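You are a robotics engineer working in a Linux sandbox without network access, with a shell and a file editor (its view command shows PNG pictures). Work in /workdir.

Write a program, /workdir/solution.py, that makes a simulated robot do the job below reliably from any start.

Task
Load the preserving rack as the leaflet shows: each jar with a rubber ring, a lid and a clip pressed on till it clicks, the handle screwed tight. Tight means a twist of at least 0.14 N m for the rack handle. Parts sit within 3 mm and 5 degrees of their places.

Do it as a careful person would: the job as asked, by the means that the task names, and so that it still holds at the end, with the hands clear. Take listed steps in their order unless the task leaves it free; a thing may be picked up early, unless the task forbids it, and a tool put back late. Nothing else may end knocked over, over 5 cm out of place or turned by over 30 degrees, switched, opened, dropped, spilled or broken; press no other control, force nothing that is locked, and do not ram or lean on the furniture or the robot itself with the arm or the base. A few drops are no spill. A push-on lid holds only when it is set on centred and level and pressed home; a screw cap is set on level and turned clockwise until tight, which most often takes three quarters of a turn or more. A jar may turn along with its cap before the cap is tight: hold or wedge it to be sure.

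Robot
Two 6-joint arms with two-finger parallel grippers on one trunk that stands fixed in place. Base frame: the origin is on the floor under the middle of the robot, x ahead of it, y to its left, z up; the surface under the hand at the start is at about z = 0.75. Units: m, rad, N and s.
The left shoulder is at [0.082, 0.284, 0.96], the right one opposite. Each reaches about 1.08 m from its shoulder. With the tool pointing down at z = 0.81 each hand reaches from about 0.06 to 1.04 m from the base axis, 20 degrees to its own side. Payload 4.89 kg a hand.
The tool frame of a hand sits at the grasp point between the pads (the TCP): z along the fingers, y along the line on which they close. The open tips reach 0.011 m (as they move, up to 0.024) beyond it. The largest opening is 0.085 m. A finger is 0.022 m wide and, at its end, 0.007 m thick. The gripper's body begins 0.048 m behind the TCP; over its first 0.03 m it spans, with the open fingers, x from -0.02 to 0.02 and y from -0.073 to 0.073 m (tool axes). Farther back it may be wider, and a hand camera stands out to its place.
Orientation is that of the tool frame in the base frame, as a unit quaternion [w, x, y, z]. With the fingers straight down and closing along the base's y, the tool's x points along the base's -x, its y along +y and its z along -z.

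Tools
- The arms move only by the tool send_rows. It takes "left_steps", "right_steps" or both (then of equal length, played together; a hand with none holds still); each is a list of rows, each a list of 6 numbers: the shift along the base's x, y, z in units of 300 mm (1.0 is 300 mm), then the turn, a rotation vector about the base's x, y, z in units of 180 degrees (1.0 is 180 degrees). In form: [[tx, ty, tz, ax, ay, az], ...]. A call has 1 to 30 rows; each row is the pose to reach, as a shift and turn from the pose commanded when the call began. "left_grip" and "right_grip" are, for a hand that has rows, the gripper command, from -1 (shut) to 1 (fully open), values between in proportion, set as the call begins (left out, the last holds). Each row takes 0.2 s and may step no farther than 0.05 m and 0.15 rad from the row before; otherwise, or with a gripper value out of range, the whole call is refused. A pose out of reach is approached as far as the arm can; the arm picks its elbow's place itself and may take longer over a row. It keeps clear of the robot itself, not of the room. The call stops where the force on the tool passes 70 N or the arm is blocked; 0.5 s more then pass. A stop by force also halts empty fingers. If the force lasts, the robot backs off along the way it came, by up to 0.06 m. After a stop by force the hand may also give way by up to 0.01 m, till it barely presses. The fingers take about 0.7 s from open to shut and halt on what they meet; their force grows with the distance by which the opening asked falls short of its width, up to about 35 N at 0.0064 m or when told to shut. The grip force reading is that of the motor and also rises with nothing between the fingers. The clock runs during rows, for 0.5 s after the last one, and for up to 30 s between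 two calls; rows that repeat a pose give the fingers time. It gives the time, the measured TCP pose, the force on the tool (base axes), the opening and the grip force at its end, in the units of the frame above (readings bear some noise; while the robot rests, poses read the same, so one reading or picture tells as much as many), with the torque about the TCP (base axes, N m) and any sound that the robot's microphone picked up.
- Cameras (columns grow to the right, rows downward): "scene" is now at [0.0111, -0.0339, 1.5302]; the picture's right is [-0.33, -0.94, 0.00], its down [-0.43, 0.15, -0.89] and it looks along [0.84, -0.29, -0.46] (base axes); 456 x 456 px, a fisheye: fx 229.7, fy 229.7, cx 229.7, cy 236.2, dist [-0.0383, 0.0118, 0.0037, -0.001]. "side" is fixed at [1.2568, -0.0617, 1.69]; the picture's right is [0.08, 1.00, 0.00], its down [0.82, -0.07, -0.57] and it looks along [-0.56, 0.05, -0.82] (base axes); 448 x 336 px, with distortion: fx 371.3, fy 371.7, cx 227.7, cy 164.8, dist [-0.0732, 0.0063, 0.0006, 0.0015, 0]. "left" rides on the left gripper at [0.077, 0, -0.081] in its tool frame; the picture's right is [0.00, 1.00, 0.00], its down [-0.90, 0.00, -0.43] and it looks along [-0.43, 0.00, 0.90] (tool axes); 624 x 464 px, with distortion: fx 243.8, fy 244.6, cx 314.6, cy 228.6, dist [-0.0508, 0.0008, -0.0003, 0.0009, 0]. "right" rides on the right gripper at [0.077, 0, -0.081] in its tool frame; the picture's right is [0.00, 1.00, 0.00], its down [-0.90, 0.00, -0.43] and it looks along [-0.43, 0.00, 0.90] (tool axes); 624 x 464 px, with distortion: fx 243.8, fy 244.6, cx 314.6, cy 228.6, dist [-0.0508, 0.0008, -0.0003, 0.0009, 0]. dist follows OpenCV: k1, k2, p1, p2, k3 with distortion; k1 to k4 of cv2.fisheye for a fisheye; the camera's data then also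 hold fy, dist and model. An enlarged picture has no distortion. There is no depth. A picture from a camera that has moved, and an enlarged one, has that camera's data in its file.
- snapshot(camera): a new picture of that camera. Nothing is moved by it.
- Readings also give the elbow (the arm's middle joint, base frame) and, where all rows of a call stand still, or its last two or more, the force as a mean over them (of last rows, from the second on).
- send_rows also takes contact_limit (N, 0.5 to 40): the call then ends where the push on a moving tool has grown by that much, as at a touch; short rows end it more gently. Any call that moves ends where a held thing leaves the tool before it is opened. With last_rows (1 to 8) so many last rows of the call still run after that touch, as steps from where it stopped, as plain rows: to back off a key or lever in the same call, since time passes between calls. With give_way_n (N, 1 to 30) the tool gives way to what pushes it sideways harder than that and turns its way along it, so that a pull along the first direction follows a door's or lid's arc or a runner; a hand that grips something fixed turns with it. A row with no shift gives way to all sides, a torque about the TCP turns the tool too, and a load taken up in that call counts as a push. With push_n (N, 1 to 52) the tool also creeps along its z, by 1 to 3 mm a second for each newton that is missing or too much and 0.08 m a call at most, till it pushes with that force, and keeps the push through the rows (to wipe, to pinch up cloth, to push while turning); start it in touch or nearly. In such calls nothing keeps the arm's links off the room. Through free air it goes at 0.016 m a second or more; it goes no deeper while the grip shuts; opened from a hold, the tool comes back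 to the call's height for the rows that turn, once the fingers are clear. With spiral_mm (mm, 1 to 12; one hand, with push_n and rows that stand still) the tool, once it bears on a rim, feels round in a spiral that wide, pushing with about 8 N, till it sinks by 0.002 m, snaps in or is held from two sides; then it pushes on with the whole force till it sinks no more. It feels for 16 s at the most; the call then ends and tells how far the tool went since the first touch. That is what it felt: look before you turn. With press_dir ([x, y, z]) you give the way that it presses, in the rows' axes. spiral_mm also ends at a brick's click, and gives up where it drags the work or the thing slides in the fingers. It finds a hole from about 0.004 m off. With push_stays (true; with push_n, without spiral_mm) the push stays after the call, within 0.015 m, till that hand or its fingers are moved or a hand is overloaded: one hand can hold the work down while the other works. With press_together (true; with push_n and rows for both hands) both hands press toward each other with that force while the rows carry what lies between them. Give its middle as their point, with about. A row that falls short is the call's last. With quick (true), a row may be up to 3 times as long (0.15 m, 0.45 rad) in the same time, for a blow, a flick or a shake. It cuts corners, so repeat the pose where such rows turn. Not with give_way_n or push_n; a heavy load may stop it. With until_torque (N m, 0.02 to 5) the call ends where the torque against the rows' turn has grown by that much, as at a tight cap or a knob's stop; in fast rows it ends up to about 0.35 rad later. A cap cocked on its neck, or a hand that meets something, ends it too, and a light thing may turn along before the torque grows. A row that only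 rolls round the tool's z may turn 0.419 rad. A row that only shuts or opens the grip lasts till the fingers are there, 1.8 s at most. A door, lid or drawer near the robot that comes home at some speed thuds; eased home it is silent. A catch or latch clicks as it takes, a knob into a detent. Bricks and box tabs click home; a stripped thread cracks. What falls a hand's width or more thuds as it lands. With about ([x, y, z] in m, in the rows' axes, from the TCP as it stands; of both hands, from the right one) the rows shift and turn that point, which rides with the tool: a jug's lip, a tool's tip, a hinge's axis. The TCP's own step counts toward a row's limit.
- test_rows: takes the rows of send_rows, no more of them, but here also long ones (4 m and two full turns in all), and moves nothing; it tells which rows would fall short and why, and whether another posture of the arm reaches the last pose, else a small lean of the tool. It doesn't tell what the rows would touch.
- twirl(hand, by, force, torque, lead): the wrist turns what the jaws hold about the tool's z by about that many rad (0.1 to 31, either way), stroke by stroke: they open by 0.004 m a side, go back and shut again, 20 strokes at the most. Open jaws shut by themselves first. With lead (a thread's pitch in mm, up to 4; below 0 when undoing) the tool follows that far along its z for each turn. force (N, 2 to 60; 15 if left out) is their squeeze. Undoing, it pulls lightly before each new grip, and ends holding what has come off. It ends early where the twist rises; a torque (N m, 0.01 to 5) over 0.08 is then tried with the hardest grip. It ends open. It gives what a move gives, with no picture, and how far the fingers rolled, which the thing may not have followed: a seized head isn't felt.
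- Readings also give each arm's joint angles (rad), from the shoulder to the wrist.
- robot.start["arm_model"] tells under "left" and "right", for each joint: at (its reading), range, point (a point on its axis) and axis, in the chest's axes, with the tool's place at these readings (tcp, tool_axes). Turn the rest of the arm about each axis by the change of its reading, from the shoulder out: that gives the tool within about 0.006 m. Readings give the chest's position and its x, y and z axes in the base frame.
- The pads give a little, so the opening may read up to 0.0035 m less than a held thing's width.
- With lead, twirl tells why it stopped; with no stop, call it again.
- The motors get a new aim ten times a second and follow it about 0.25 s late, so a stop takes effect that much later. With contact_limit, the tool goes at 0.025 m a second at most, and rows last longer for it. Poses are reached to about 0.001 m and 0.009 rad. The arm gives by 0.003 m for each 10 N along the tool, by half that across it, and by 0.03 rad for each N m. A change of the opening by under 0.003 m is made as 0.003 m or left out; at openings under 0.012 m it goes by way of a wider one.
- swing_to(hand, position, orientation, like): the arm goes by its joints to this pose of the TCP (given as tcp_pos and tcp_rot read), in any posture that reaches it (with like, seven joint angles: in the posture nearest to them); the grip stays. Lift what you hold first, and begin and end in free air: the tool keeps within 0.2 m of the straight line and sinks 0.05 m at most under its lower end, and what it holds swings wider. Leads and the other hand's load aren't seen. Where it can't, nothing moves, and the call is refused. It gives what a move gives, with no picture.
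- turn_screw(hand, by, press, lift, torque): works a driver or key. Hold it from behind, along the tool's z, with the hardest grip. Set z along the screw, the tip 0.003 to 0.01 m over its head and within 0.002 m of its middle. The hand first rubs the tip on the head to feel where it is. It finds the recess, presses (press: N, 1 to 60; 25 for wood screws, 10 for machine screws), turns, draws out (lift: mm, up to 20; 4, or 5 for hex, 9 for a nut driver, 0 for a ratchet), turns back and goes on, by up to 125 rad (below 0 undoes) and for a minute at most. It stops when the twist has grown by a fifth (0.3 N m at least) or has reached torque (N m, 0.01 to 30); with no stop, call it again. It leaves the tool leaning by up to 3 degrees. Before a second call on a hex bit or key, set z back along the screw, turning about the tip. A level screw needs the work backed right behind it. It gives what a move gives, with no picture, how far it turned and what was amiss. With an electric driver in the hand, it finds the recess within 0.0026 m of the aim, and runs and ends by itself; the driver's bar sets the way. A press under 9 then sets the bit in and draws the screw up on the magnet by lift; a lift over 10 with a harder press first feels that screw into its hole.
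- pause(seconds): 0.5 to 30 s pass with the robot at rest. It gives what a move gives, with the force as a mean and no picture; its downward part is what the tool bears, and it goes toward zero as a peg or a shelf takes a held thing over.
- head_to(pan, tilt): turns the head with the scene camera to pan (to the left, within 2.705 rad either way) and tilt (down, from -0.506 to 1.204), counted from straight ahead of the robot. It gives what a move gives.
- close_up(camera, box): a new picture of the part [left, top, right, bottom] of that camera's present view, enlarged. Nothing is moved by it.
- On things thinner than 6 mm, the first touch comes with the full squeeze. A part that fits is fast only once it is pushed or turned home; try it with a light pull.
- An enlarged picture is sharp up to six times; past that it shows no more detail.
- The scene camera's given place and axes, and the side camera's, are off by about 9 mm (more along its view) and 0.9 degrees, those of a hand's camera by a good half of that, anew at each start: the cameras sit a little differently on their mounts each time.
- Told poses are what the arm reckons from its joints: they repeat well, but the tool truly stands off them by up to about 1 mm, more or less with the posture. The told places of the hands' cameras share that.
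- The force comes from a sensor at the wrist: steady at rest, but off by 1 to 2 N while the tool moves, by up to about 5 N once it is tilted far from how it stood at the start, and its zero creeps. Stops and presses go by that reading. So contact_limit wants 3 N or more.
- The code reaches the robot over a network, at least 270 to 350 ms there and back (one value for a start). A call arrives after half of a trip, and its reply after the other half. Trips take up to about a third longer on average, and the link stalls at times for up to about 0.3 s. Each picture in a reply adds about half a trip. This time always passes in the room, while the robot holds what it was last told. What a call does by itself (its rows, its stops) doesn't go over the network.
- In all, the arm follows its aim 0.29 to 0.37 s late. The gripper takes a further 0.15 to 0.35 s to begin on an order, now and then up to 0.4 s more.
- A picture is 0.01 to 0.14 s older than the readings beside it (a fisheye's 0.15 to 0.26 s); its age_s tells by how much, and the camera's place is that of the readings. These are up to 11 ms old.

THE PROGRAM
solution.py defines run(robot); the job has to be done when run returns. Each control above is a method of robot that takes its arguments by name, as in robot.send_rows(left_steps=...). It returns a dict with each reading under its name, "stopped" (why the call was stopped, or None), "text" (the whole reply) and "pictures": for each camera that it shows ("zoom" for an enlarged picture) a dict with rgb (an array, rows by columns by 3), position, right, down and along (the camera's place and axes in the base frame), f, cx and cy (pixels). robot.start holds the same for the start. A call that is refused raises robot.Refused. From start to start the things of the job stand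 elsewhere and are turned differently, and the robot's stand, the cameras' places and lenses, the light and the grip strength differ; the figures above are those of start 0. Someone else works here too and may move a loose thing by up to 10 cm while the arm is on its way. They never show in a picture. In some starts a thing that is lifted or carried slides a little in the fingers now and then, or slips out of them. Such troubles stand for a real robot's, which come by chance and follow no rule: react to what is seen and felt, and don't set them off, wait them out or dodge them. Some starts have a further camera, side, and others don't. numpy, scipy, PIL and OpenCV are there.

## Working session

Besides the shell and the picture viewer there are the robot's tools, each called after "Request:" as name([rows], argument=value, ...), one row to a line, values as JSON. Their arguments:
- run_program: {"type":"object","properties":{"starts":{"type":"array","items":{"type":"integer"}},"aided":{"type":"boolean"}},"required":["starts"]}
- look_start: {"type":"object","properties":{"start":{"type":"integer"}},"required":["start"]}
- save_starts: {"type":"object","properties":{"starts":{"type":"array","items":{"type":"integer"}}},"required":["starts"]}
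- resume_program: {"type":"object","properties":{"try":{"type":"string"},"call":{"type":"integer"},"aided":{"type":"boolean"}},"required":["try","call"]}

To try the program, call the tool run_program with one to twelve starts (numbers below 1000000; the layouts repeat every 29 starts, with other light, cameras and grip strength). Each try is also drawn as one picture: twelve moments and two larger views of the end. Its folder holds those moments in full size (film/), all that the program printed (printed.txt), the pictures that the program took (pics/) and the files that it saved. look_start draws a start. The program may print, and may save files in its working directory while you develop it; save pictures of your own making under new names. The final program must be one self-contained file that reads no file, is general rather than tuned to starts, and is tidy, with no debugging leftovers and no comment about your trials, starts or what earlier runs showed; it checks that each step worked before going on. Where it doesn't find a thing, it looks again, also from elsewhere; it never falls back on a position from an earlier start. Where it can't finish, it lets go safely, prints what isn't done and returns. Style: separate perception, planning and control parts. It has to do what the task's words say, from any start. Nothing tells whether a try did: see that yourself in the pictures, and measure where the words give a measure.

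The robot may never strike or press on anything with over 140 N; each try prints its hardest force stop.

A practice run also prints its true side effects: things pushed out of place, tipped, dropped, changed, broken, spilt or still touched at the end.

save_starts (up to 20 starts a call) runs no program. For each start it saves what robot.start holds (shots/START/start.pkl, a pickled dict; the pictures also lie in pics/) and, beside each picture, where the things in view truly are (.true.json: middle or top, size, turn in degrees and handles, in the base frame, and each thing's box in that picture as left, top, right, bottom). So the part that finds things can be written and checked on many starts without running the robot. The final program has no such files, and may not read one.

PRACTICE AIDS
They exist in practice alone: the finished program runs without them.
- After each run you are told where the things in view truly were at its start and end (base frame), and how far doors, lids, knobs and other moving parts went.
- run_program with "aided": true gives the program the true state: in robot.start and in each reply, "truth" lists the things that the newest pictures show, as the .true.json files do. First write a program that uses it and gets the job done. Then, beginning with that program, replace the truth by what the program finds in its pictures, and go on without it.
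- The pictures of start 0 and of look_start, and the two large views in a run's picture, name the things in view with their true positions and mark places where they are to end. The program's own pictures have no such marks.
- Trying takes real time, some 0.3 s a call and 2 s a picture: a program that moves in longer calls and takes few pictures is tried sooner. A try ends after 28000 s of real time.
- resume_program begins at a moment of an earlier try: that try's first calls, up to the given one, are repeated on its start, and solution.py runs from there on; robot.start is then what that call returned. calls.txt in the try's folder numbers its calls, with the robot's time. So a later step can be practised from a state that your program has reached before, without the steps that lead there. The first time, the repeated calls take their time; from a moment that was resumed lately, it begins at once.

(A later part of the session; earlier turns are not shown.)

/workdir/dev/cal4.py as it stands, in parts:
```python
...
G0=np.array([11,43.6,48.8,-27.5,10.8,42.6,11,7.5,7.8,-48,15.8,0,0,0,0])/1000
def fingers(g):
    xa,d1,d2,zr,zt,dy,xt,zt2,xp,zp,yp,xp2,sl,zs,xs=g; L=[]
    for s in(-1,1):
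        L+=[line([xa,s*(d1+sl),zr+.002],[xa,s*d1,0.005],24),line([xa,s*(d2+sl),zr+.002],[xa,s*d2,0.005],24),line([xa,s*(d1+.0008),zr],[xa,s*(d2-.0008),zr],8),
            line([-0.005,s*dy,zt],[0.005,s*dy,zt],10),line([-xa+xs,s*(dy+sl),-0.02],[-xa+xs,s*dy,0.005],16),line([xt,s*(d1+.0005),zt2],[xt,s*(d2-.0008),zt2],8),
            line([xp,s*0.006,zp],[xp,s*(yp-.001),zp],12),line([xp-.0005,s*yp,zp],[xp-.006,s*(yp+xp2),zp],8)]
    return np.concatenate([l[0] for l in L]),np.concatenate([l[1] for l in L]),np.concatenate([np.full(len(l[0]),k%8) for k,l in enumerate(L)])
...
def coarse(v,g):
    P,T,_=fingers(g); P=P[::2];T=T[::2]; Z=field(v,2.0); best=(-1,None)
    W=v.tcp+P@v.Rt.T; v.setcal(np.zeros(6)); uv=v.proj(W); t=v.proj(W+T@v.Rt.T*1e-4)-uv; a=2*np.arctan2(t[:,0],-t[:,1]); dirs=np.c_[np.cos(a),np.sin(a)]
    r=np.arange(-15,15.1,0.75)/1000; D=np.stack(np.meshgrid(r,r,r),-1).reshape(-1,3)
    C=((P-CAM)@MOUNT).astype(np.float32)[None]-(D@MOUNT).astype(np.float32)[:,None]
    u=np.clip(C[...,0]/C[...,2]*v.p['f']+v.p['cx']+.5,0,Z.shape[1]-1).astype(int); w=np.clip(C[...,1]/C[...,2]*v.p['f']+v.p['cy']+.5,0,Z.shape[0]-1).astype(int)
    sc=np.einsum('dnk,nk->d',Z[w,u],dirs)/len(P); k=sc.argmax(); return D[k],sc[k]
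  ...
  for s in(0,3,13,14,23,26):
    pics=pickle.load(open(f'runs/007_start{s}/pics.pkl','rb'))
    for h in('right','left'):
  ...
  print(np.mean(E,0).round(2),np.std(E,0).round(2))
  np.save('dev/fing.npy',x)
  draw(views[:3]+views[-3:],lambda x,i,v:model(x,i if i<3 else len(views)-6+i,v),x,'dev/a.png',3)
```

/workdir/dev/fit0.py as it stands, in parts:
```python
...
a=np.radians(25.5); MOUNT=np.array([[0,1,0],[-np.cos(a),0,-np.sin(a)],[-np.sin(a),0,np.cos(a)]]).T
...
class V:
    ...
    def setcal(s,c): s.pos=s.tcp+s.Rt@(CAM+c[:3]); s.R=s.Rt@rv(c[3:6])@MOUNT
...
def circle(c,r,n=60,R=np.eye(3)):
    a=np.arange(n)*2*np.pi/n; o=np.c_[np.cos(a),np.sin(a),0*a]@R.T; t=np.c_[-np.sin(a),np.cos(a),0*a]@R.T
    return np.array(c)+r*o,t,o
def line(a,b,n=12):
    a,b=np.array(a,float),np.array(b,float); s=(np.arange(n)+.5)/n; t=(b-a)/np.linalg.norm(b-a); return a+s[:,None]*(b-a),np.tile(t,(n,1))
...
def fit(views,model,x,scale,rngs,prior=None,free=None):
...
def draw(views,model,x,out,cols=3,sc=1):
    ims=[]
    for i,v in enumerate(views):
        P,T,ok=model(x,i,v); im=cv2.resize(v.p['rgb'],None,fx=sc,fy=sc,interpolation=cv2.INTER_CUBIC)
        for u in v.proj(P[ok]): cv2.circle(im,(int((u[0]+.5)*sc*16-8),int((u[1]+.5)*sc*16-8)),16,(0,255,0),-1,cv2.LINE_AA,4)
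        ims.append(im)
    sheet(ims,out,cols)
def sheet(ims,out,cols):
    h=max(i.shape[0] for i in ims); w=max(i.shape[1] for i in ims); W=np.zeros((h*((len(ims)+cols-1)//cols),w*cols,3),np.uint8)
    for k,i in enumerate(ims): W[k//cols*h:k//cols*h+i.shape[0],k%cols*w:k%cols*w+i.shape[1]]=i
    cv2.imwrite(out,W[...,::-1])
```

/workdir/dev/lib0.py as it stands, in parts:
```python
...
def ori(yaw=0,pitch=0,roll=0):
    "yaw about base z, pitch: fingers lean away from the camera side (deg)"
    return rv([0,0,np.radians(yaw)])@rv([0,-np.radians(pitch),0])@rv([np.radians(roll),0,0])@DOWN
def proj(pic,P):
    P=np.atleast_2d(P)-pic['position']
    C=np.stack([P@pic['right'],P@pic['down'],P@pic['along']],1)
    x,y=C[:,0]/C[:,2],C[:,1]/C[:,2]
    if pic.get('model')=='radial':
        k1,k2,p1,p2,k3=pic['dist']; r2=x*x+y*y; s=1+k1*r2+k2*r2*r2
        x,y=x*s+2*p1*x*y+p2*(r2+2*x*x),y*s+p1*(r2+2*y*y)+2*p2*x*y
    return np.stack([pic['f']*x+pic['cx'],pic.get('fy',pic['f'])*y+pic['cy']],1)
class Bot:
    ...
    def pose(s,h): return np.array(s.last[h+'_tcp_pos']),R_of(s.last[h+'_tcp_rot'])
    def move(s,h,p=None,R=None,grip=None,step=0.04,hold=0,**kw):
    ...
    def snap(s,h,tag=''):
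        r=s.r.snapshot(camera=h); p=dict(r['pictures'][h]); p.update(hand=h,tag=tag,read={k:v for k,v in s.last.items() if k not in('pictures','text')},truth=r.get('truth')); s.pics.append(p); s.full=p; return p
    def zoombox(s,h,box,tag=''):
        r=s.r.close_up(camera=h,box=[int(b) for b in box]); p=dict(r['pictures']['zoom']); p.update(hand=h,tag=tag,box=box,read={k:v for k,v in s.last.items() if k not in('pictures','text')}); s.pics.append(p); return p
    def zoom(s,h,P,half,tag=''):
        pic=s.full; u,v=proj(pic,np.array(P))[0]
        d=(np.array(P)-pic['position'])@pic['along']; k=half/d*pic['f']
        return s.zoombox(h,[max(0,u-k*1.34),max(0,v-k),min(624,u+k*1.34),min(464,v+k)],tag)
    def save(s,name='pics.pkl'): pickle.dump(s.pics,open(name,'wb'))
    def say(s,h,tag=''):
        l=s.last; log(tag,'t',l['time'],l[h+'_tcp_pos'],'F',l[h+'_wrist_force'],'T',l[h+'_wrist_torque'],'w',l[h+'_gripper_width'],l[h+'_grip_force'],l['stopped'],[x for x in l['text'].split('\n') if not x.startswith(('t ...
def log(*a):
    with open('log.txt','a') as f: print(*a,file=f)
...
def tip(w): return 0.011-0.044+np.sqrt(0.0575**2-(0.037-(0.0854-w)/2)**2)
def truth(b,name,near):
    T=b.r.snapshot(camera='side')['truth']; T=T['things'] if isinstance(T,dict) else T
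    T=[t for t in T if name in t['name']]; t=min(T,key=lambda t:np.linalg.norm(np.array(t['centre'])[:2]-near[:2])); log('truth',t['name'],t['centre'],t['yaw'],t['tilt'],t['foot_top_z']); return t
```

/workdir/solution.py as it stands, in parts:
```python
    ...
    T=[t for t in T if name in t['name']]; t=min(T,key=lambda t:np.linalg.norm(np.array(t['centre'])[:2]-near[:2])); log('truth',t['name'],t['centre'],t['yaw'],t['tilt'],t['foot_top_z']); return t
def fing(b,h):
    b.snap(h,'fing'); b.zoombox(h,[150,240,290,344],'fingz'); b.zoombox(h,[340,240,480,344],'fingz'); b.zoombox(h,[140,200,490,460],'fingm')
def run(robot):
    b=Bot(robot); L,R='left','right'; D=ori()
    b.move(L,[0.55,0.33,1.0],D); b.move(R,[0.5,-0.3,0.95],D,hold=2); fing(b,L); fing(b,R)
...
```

```bash
cd /workdir; cat runs/008_start26/log.txt | sed 's/T \[[^]]*\]//'; cat > dev/show.py <<'E'
import sys; sys.path.insert(0,'dev')
from fit0 import *
pics=pickle.load(open(sys.argv[1]+'/pics.pkl','rb')); sc=float(sys.argv[3]); ims=[]
for p in pics:
    if p['tag'] in sys.argv[4:]:
        im=cv2.resize(p['rgb'],None,fx=sc,fy=sc,interpolation=cv2.INTER_AREA); cv2.putText(im,p['tag'],(5,18),0,0.6,(0,255,0),2); ims.append(im)
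sheet(ims,'dev/a.png',int(sys.argv[2]))
E
python3 dev/show.py runs/008_start26 4 0.75 jar jarheld jarwell ringgrip ringhover ringdown ringon lid lidhover liddown lidon clipheld clipon
```

```text
touch 0.085 0.0112 t 30.0 [0.5005, -0.3004, 0.761] F [0.8, -0.2, 1.0]  w 0.0852 0.7 stopped in row 13 (right hand): the force on the tool changed by as much as was asked; the commanded pose now lies on the row's line, as far along as the tool got ["stopped in row 13 (right hand): the force on the tool changed by as much as was asked; the commanded pose now lies on the row's line, as far along as the tool got"]
touch 0.054 0.0204 t 35.1 [0.5003, -0.3003, 0.7702] F [1.0, -0.2, 1.0]  w 0.0544 0.2 stopped in row 8 (right hand): the force on the tool changed by as much as was asked; the commanded pose now lies on the row's line, as far along as the tool got ["stopped in row 8 (right hand): the force on the tool changed by as much as was asked; the commanded pose now lies on the row's line, as far along as the tool got"]
touch 0.02 0.0243 t 39.8 [0.4999, -0.2999, 0.7741] F [1.0, -0.2, 1.1]  w 0.0204 0.0 stopped in row 6 (right hand): the force on the tool changed by as much as was asked; the commanded pose now lies on the row's line, as far along as the tool got ["stopped in row 6 (right hand): the force on the tool changed by as much as was asked; the commanded pose now lies on the row's line, as far along as the tool got"]
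at jar t 62.9 [0.7551, 0.1352, 0.8354] F [0.4, 0.7, 0.9]  w 0.0852 0.2 None []
grip jar t 65.9 [0.7552, 0.1356, 0.8353] F [0.5, 0.9, 0.6]  w 0.054 35.0 None []
lift t 68.8 [0.7552, 0.1348, 0.8848] F [0.0, 0.0, -2.0]  w 0.054 35.6 None []
jar down t 75.1 [0.7841, 0.0165, 0.8404] F [0.4, 0.3, -0.7]  w 0.054 35.2 stopped in row 14 (left hand): the force on the tool changed by as much as was asked; the commanded pose now lies on the row's line, as far along as the tool got ["stopped in row 14 (left hand): the force on the tool changed by as much as was asked; the commanded pose now lies on the row's line, as far along as the tool got"]
open t 77.7 [0.7842, 0.0169, 0.8404] F [0.5, 0.1, 0.8]  w 0.0752 0.0 None []
truth plum jar [0.783, 0.016, 0.809] -91.0 0 [0.767, 0.851]
at ring t 89.3 [0.8351, -0.2005, 0.7878] F [0.3, 0.1, 0.7]  w 0.064 0.1 None []
ring 0.058 t 91.7 [0.8352, -0.2005, 0.7879] F [0.2, 0.0, 0.6]  w 0.058 0.2 None []
ring 0.054 t 94.6 [0.8352, -0.2005, 0.7879] F [0.4, 0.2, 0.6]  w 0.054 0.0 None []
ring 0.051 t 97.5 [0.8352, -0.2005, 0.7879] F [0.4, 0.1, 0.8]  w 0.0516 1.0 None []
ring 0.048 t 100.5 [0.8352, -0.2005, 0.7879] F [0.5, 0.1, 0.6]  w 0.0484 0.3 None []
lift t 103.4 [0.8346, -0.1991, 0.8999] F [0.3, 0.0, -0.4]  w 0.0484 0.0 None []
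truth rubber ring [0.835, -0.2, 0.77] -90.0 0 [0.769, 0.772]
ring down t 110.5 [0.785, 0.0158, 0.8633] F [0.2, -0.6, 0.9]  w 0.0484 0.1 stopped in row 11 (right hand): the force on the tool changed by as much as was asked; the commanded pose now lies on the row's line, as far along as the tool got ["stopped in row 11 (right hand): the force on the tool changed by as much as was asked; the commanded pose now lies on the row's line, as far along as the tool got"]
open t 113.8 [0.785, 0.0158, 0.8634] F [0.4, -0.2, -0.1]  w 0.0664 0.1 None []
truth spring clip [0.755, 0.215, 0.782] 0.0 0 [0.762, 0.803]
lid grip t 127.2 [0.747, -0.3578, 0.7866] F [0.6, -0.2, 0.4]  w 0.054 35.2 None []
lid down t 136.7 [0.784, 0.0165, 0.8694] F [0.6, -0.1, 0.9]  w 0.054 35.8 stopped in row 14 (right hand): the force on the tool changed by as much as was asked; the commanded pose now lies on the row's line, as far along as the tool got ["stopped in row 14 (right hand): the force on the tool changed by as much as was asked; the commanded pose now lies on the row's line, as far along as the tool got"]
open t 140.1 [0.784, 0.0165, 0.8694] F [0.8, 0.0, 0.4]  w 0.066 0.0 None []
truth glass lid [0.784, 0.015, 0.851] -91.0 0 [0.844, 0.857]
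clip grip t 156.0 [0.7548, 0.2156, 0.8175] F [-0.5, -0.2, 1.0]  w 0.022 35.8 None []
clip down t 168.7 [0.7843, 0.0164, 0.8892] F [-0.3, 0.5, 1.7]  w 0.022 35.6 stopped in row 23 (left hand): the force on the tool changed by as much as was asked; the commanded pose now lies on the row's line, as far along as the tool got ["stopped in row 23 (left hand): the force on the tool changed by as much as was asked; the commanded pose now lies on the row's line, as far along as the tool got"]
press t 171.2 [0.7844, 0.0164, 0.8892] F [-1.2, 0.7, 5.7]  w 0.022 35.8 None []
press t 172.8 [0.7846, 0.0165, 0.8891] F [-2.3, 0.3, 11.3]  w 0.022 35.9 None []
press t 174.4 [0.7848, 0.0164, 0.889] F [-3.2, 1.2, 16.8]  w 0.022 36.2 None []
press t 176.0 [0.785, 0.0161, 0.8889] F [-4.2, 1.6, 21.9]  w 0.022 35.8 None []
press t 177.6 [0.7848, 0.0164, 0.8879] F [-4.5, 2.1, 25.9]  w 0.022 36.1 None ['heard: snap']
press t 179.2 [0.7849, 0.0163, 0.8875] F [-3.5, 2.7, 30.0]  w 0.022 35.5 None []
press t 180.7 [0.7851, 0.0163, 0.8868] F [-4.3, 2.6, 33.2]  w 0.022 36.2 None []
press t 182.3 [0.7856, 0.016, 0.8855] F [-4.3, 3.7, 36.1]  w 0.022 36.1 None []
press t 183.9 [0.7858, 0.0159, 0.8851] F [-5.2, 3.7, 39.8]  w 0.022 36.0 None []
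press t 185.5 [0.7859, 0.0157, 0.885] F [-4.0, 4.0, 45.3]  w 0.022 35.9 None []
open t 189.7 [0.7861, 0.0156, 0.8852] F [0.5, -0.1, 0.3]  w 0.04 0.0 None []
truth spring clip [0.785, 0.015, 0.853] 90.0 0 [0.832, 0.873]
truth glass lid [0.785, 0.015, 0.851] -91.0 0 [0.844, 0.857]
```

View /workdir/dev/a.png

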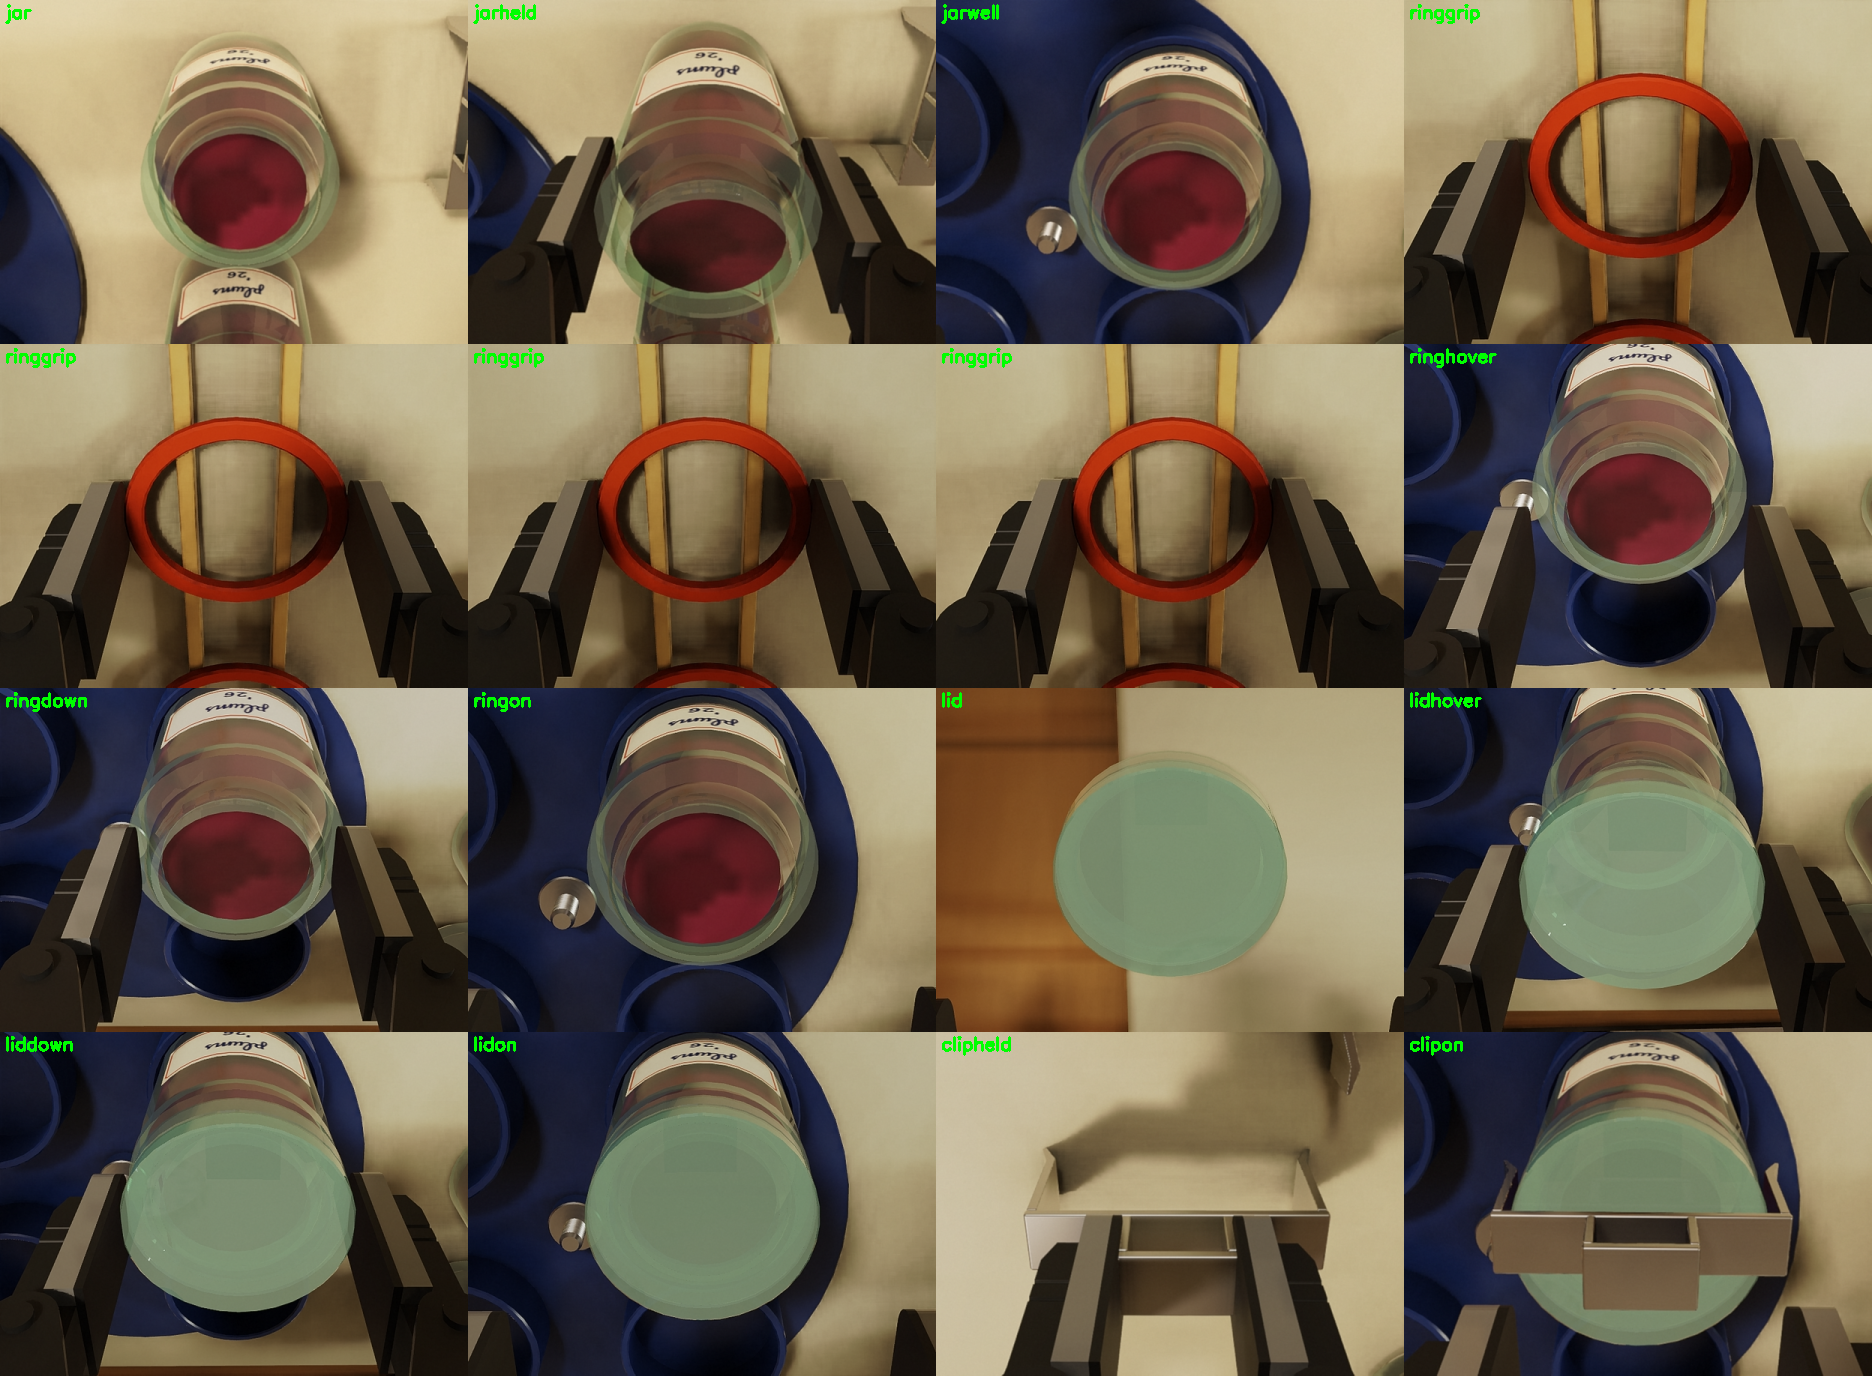

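```bash
cd /workdir; cat > dev/fcal.py <<'E'
from cal4 import *
GF=np.load('dev/fing.npy')[:len(G0)]
BIAS=np.r_[-0.78e-3,0,0.24e-3,0,np.radians(0.30),0]
def fingercal(pics,h):
    vs=[V(p) for p in pics if p['hand']==h and p['tag'] in('fingm','fingz')][:3]
    d,sc=coarse(vs[2],GF)
    def m1(x,i,v):
        v.setcal(x); P,T,_=fingers(GF); return v.tcp+P@v.Rt.T,T@v.Rt.T,np.ones(len(P),bool)
    x,r,_=fit(vs[2:],m1,np.r_[d,0,0,0],[.001]*3+[.002]*3,[6,4,3],prior=[.01]*3+[.3]*3)
    x,r,_=fit(vs,m1,x,[.001]*3+[.002]*3,[6,4,3,2])
    return x-BIAS
def load(run):
    pics=pickle.load(open(run+'/pics.pkl','rb')); cal={h:fingercal(pics,h) for h in set(p['hand'] for p in pics if p['tag']=='fingm')}
    vs=[V(p) for p in pics]
    for v in vs: v.setcal(cal[v.p['hand']])
    return vs,cal
def rectify(v,o,ex,ey,w,h,res):
    a,b=np.meshgrid(np.arange(-w,w,res),np.arange(h,-h,-res)); P=np.array(o)+a.reshape(-1,1)*np.array(ex)+b.reshape(-1,1)*np.array(ey)
    uv=v.proj(P).reshape(*a.shape,2).astype(np.float32); return cv2.remap(v.p['rgb'],uv[...,0],uv[...,1],cv2.INTER_CUBIC)
def grid(im,w,h,res,step):
    im=im.copy(); o=im.copy()
    for t in np.arange(-np.floor(w/step)*step,w,step):
        x=int(round((t+w)/res)); cv2.line(o,(x,0),(x,im.shape[0]),(0,255,255),1); cv2.putText(im,f'{t*1000:.0f}',(x+1,12),0,0.38,(255,255,255),1)
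    for t in np.arange(-np.floor(h/step)*step,h,step):
        y=int(round((h-t)/res)); cv2.line(o,(0,y),(im.shape[1],y),(0,255,255),1); cv2.putText(im,f'{t*1000:.0f}',(1,y-1),0,0.38,(255,255,255),1)
    return cv2.addWeighted(im,0.7,o,0.3,0)
E
cat > /tmp/a.py <<'E'
import sys; sys.path.insert(0,'dev')
from fcal import *
vs,cal=load('runs/008_start26'); print(cal)
ims=[]
for v in vs:
    if v.p['tag']=='sidez':
        t=np.array(v.p['read']['left_tcp_pos']); im=rectify(v,t+[0,0,0.1],[1,0,0],[0,0,1],0.15,0.15,0.0005); ims.append(grid(im,0.15,0.15,0.0005,0.02)); print(v.pos-t)
H=[v for v in vs if v.p['tag']=='handle']
v=H[1]; im=rectify(v,[0.67,-0.03,0.84],[0,-1,0],[0,0,1],0.06,0.09,0.0003); ims.append(grid(im,0.06,0.09,0.0003,0.01))
sheet(ims+[h.p['rgb'] for h in H],'dev/a.png',3)
E
python3 /tmp/a.py
```

```text
{'right': array([ 0.00234538, -0.0000777 , -0.00158009, -0.0044951 , -0.00446382,  0.00313313]), 'left': array([-0.00374371, -0.00128219,  0.01146958, -0.00021073,  0.00043855, -0.00611861])}
[ 0.00038578 -0.38458616  0.05333578]
[ 0.00038601 -0.38438631  0.05343601]
```

View /workdir/dev/a.png

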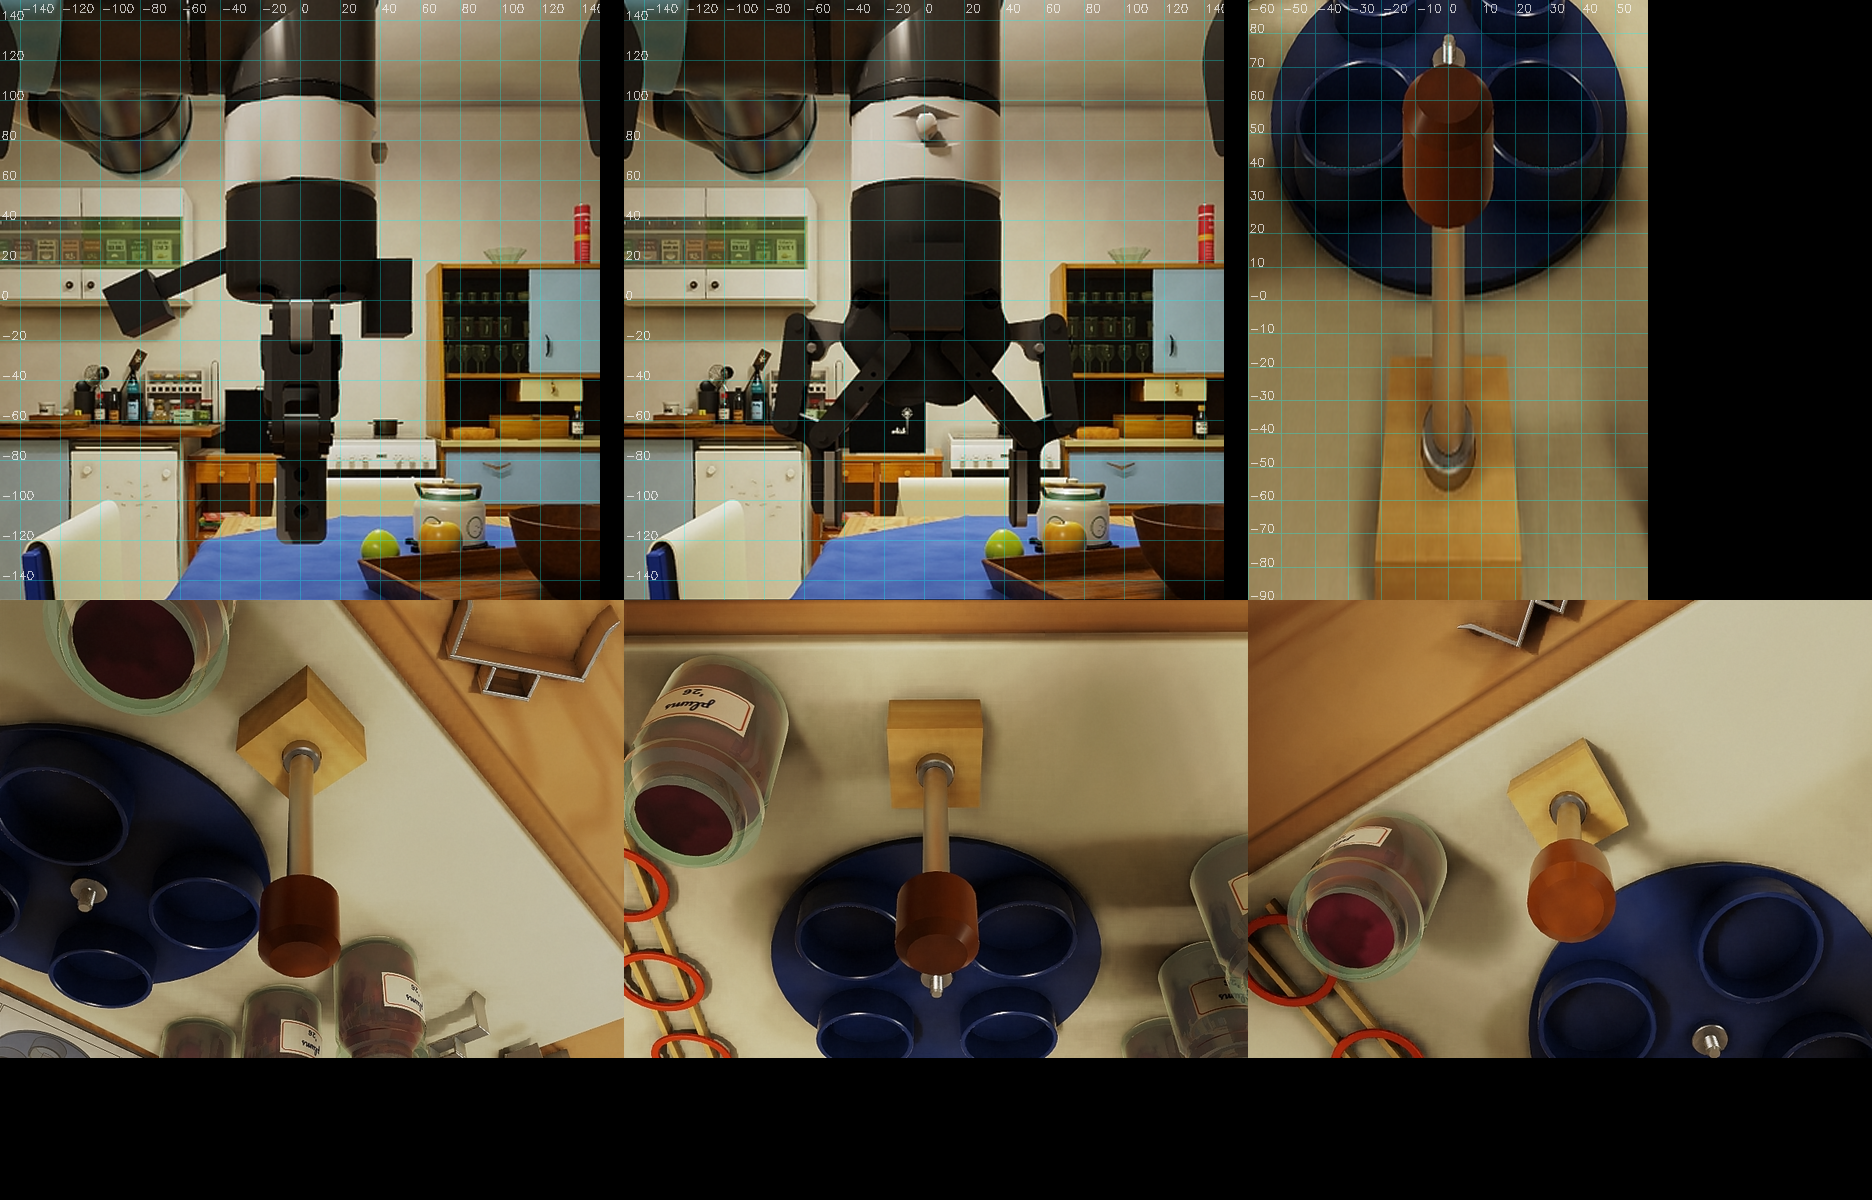

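```bash
cd /workdir; cat > /tmp/a.py <<'E'
import sys; sys.path.insert(0,'dev')
from fcal import *
vs,cal=load('runs/008_start26')
def cat(L): return [np.concatenate([l[k] for l in L]) for k in range(3)]
def circ(v,c,r,side=0,n=48):
    P,T,o=circle(c,r,n); f=np.sum(o*(v.pos-P),1)/np.linalg.norm(v.pos-P,axis=1); return P,T,(f*side>0.1 if side else np.ones(n,bool))
def sil(v,c,r,z0,z1,n=10):
    d=(v.pos-np.r_[c,0])[:2]; D=np.linalg.norm(d); a=np.arctan2(d[1],d[0]); L=[]
    for s in(-1,1):
        b=a+s*np.arccos(min(1,r/D)); p=np.array(c)+r*np.array([np.cos(b),np.sin(b)]); P,T=line(np.r_[p,z0],np.r_[p,z1],n); L.append((P,T,np.ones(n,bool)))
    return cat(L)
H=[v for v in vs if v.p['tag']=='handle']
def mh(x,i,v):
    cx,cy,rk,zk0,zk1,rt,zt,rr,rs,zs=x; c=[cx,cy]
    return cat([circ(v,[cx,cy,zk0],rk,1),circ(v,[cx,cy,zk1],rk,-1),circ(v,[cx,cy,zt],rt),sil(v,c,rk,zk0,zk1),sil(v,c,rr,zs+.005,zk0-.035),circ(v,[cx,cy,zs],rs,1)])
x,r,sd=fit(H,mh,[0.67,-0.03,0.013,0.869,0.894,0.0095,0.899,0.0045,0.0073,0.789],[.001]*10,[10,8,6,4,3,2]); print('handle',(x*1000).round(1),np.median(np.abs(r)))
draw(H,mh,x,'dev/h.png',3)
J=[v for v in vs if v.p['tag'] in('jarwell','ringhover','ringdown','ringon')]
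J=[J[k] for k in (1,2,3)]
ims=[]
for v in J+[v for v in vs if v.p['tag']=='jar']:
    c=np.array([0.7835,0.016]) if v.p['tag']!='jar' else np.array([0.755,0.135]); dz=0.005 if v.p['tag']=='jar' else 0
    ims.append(v.p['rgb'])
def mj(x,i,v):
    cx,cy,rp,zp,rf,zf,rn,zn=x
    return cat([circ(v,[cx,cy,zp],rp,-1),circ(v,[cx,cy,zn],rn,-1),circ(v,[cx,cy,zf],rf,0)])
x,r,sd=fit(J,mj,[0.7835,0.016,0.0175,0.848,0.027,0.842,0.0212,0.851],[.001]*8,[8,6,4,3,2]); print('jar',(x*1000).round(1),np.median(np.abs(r)))
draw(J,mj,x,'dev/j.png',3)
sheet([cv2.imread('dev/h.png')[...,::-1],cv2.imread('dev/j.png')[...,::-1]],'dev/a.png',1)
E
python3 /tmp/a.py
```

```text
handle [675.8 -29.9  13.9 870.4 893.3  10.  896.7   5.    8.3 785.7] 0.3358508019689944
jar [784.5  16.   17.9 845.8  27.2 841.3  20.1 850.6] 0.40533546822034083
```

View /workdir/dev/a.png

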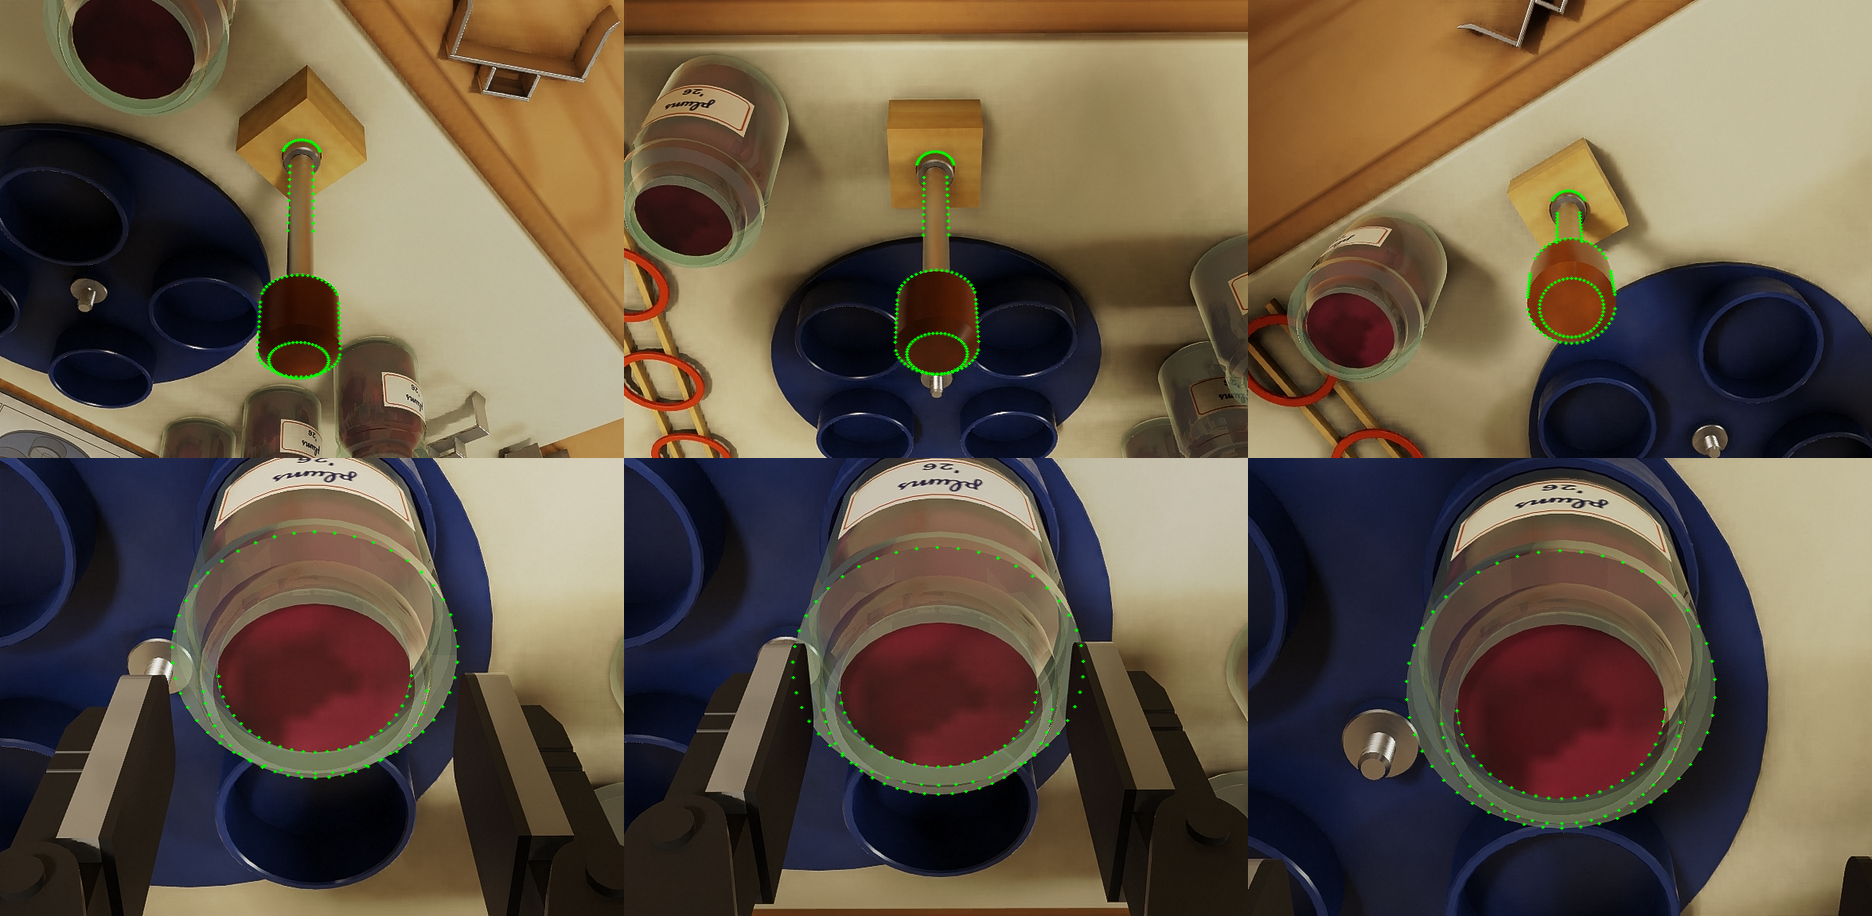

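```bash
cd /workdir; python3 - <<'E'
s=open('dev/lib0.py').read()
s=s.replace("l['stopped'],[x for x in l['text'].split('\\n') if not x.startswith(('time','left','right','chest','head'))]","[x[:170] if not x.startswith('stopped in row') else x[:75] for x in l['text'].split('\\n') if not x.startswith(('time','left','right','chest','head'))]")
s=s.replace("T=b.r.snapshot(camera='side')['truth'];","T=b.r.snapshot(camera=cam)['truth'];").replace("def truth(b,name,near):","def truth(b,name,near,cam='right'):")
s+='''
def fing(b,h):
    b.snap(h,'fing'); b.zoombox(h,[150,240,290,344],'fingz'); b.zoombox(h,[340,240,480,344],'fingz'); b.zoombox(h,[140,200,490,460],'fingm')
'''
open('dev/lib0.py','w').write(s)
E
cat dev/lib0.py > solution.py; cat >> solution.py <<'E'
def run(robot):
    b=Bot(robot); L,R='left','right'; D=ori()
    var=0 if robot.start['truth'] and any(abs(t['centre'][0]-0.576)<0.01 and 'jar' in t['name'] for t in (robot.start['truth']['things'] if isinstance(robot.start['truth'],dict) else robot.start['truth'])) else 1
    b.move(L,[0.45,0.45,1.1],D); b.move(R,[0.5,-0.4,0.95],D,hold=2); fing(b,R)
    for k,(rx,jx) in enumerate(((0.835,0.835),(0.755,0.755))):
        tilt,off=[[(0,0),(8,0)],[(0,0.0015),(8,0.0015)]][var][k]
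        G=np.array([rx,-0.35,0.7705]); P=G+[0,-0.0232,0]
        b.move(R,[P[0],P[1],0.9],D,grip=0.015,hold=2); b.move(R,[P[0],P[1],0.80],D,hold=1)
        b.move(R,[P[0],P[1],0.789],D,step=0.001,contact_limit=3); b.say(R,'rail')
        p,_=b.pose(R); b.move(R,p+[0,0,0.0006],D); b.move(R,grip=0,hold=4); b.say(R,'grip'); b.snap(R); b.zoom(R,G,0.04,'ringgrip')
        p,Q=b.pose(R); off_t=Q.T@(G-p)
        b.move(R,[P[0],P[1],0.93],D,hold=2); b.say(R,'lift'); b.snap(R); b.zoom(R,b.pose(R)[0]+Q@off_t,0.04,'ringheld'); truth(b,'ring',G)
        J=np.array([jx+off,-0.015,0.846]); Q=ori(0,0,-tilt)
        b.move(R,J+[0,0,0.06]-Q@off_t,Q); b.move(R,J+[0,0,0.012]-Q@off_t,Q,hold=2); b.snap(R); b.zoom(R,J,0.04,'ringhover')
        b.move(R,J+[0,0,-0.008]-Q@off_t,Q,step=0.001,contact_limit=3); b.say(R,f'down {tilt} {off}'); b.snap(R); b.zoom(R,J,0.04,'ringdown'); truth(b,'ring',J)
        b.move(R,grip=0.016,hold=4); p,_=b.pose(R); b.move(R,p+[0,0,0.07],D,hold=2); b.snap(R); b.zoom(R,J,0.04,'ringon'); truth(b,'ring',J); truth(b,'jar',J)
    # handle
    Hd=np.array([0.675,-0.18,0.872+tip(0.028)]); S=np.array([0.83,-0.18,Hd[2]])
    b.move(R,Hd+[0,0,0.1],D,grip=0.045); b.move(R,Hd,D,step=0.02,hold=2); b.move(R,grip=0,hold=4); b.say(R,'knob')
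    b.move(R,Hd+[0,0,0.06],D,step=0.02,hold=2); b.say(R,'lift'); b.snap(R); b.zoom(R,Hd-[0,0,0.02],0.05,'handle')
    b.move(R,S+[0,0,0.06],D); b.move(R,S+[0,0,0.03],D,hold=2); b.snap(R); b.zoom(R,[0.83,-0.18,0.79],0.025,'handle')
    b.move(R,S+[var*0.001,0,0.0],D,step=0.002,contact_limit=4); b.say(R,'on stud'); b.snap(R); b.zoom(R,[0.83,-0.18,0.78],0.025,'handle')
    if var==0:
      for k in range(3):
        b.last=robot.twirl(hand=R,by=12.0,force=30,torque=0.2,lead=1.25); b.say(R,'twirl'); log(b.last['text'][-400:]); b.snap(R); b.zoom(R,[0.83,-0.18,0.78],0.025,'handle')
    else:
      for k in range(6):
        p,Q=b.pose(R)
        rows=[[0,0,0,0,0,-0.15*(i+1)/np.pi] for i in range(16)]
        b.last=robot.send_rows(right_steps=rows,push_n=5,until_torque=0.22); b.say(R,'turn'); log(b.last['right_joint angles'][6])
        b.move(R,grip=0.042,hold=3); b.move(R,None,D); b.snap(R); b.zoom(R,[0.83,-0.18,0.78],0.025,'handle'); b.move(R,grip=0,hold=3)
      b.move(R,grip=0.042,hold=3)
    p,_=b.pose(R); b.move(R,p+[0,0,0.08],hold=2); b.snap(R,'end')
    b.save()
E
```

```text
(no output)
```

Request:
run_program(starts=[16,22], aided=true)

```text
start 16: the program ran to its end; ended at 213 s after 80 calls; force stops 0; side effects: none; picture: runs/009_start16/film.png
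truly, at the start (base frame, m): plum jar middle [0.576, -0.124, 0.792], turned -113.0 degrees; rubber ring middle [0.675, -0.35, 0.77], turned -90.0 degrees; glass lid middle [0.685, -0.249, 0.768], turned -94.0 degrees; plum jar middle [0.755, -0.015, 0.804], turned -90.0 degrees; rubber ring middle [0.755, -0.35, 0.77], turned -90.0 degrees; glass lid middle [0.827, -0.433, 0.768], turned 83.0 degrees; plum jar middle [0.835, -0.015, 0.804], turned -90.0 degrees; rubber ring middle [0.835, -0.35, 0.77], turned -90.0 degrees; glass lid middle [0.93, -0.498, 0.768], turned -36.0 degrees; plum jar middle [0.915, -0.015, 0.804], turned -90.0 degrees; rubber ring middle [0.915, -0.35, 0.77], turned -90.0 degrees; glass lid middle [0.767, -0.524, 0.767], turned -124.0 degrees; spring clip middle [0.591, -0.208, 0.757], turned -60.0 degrees; spring clip middle [0.837, 0.11, 0.769], turned -48.0 degrees; spring clip middle [0.941, 0.152, 0.769], turned -142.0 degrees; spring clip middle [0.952, 0.058, 0.769], turned -169.0 degrees
truly, at the end (base frame, m): plum jar middle [0.576, -0.124, 0.792], turned -113.0 degrees; rubber ring middle [0.675, -0.35, 0.77], turned -90.0 degrees; glass lid middle [0.685, -0.249, 0.768], turned -94.0 degrees; plum jar middle [0.755, -0.015, 0.804], turned -90.0 degrees; rubber ring middle [0.755, -0.352, 0.77], turned -91.0 degrees; glass lid middle [0.827, -0.433, 0.768], turned 83.0 degrees; plum jar middle [0.835, -0.015, 0.804], turned -90.0 degrees; rubber ring middle [0.835, -0.015, 0.838], turned -90.0 degrees; glass lid middle [0.93, -0.498, 0.768], turned -36.0 degrees; plum jar middle [0.915, -0.015, 0.804], turned -90.0 degrees; rubber ring middle [0.915, -0.35, 0.77], turned -90.0 degrees; glass lid middle [0.767, -0.525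, 0.767], turned -124.0 degrees; spring clip middle [0.591, -0.208, 0.757], turned -60.0 degrees; spring clip middle [0.837, 0.11, 0.769], turned -48.0 degrees; spring clip middle [0.941, 0.152, 0.769], turned -142.0 degrees; spring clip middle [0.952, 0.058, 0.769], turned -169.0 degrees

start 22: the program ran to its end; ended at 190 s after 108 calls; force stops 0; side effects: none; picture: runs/009_start22/film.png
truly, at the start (base frame, m): plum jar middle [0.589, 0.082, 0.792], turned 114.0 degrees; rubber ring middle [0.675, -0.35, 0.77], turned -90.0 degrees; glass lid middle [0.715, -0.511, 0.768], turned 28.0 degrees; plum jar middle [0.755, -0.015, 0.804], turned -90.0 degrees; rubber ring middle [0.755, -0.35, 0.77], turned -90.0 degrees; glass lid middle [0.755, -0.435, 0.768], turned -90.0 degrees; plum jar middle [0.835, -0.015, 0.804], turned -90.0 degrees; rubber ring middle [0.835, -0.35, 0.77], turned -90.0 degrees; glass lid middle [0.829, -0.505, 0.768], turned 97.0 degrees; plum jar middle [0.915, -0.015, 0.804], turned -90.0 degrees; rubber ring middle [0.915, -0.35, 0.77], turned -90.0 degrees; glass lid middle [0.925, -0.487, 0.768], turned -124.0 degrees; spring clip middle [0.691, 0.1, 0.769], turned -173.0 degrees; spring clip middle [0.843, 0.069, 0.769], turned 134.0 degrees; spring clip middle [0.955, 0.158, 0.757], turned 136.0 degrees; spring clip middle [0.842, 0.148, 0.769], turned -124.0 degrees
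truly, at the end (base frame, m): plum jar middle [0.589, 0.082, 0.792], turned 114.0 degrees; rubber ring middle [0.675, -0.35, 0.77], turned -90.0 degrees; glass lid middle [0.715, -0.511, 0.768], turned 28.0 degrees; plum jar middle [0.755, -0.015, 0.804], turned -90.0 degrees; rubber ring middle [0.755, -0.016, 0.838], turned -89.0 degrees; glass lid middle [0.755, -0.435, 0.768], turned -90.0 degrees; plum jar middle [0.835, -0.015, 0.804], turned -90.0 degrees; rubber ring middle [0.834, -0.351, 0.77], turned -87.0 degrees; glass lid middle [0.829, -0.505, 0.768], turned 97.0 degrees; plum jar middle [0.915, -0.015, 0.804], turned -90.0 degrees; rubber ring middle [0.915, -0.35, 0.77], turned -90.0 degrees; glass lid middle [0.925, -0.487, 0.768], turned -124.0 degrees; spring clip middle [0.691, 0.1, 0.769], turned -173.0 degrees; spring clip middle [0.843, 0.069, 0.769], turned 134.0 degrees; spring clip middle [0.955, 0.158, 0.757], turned 136.0 degrees; spring clip middle [0.842, 0.148, 0.769], turned -124.0 degrees
```

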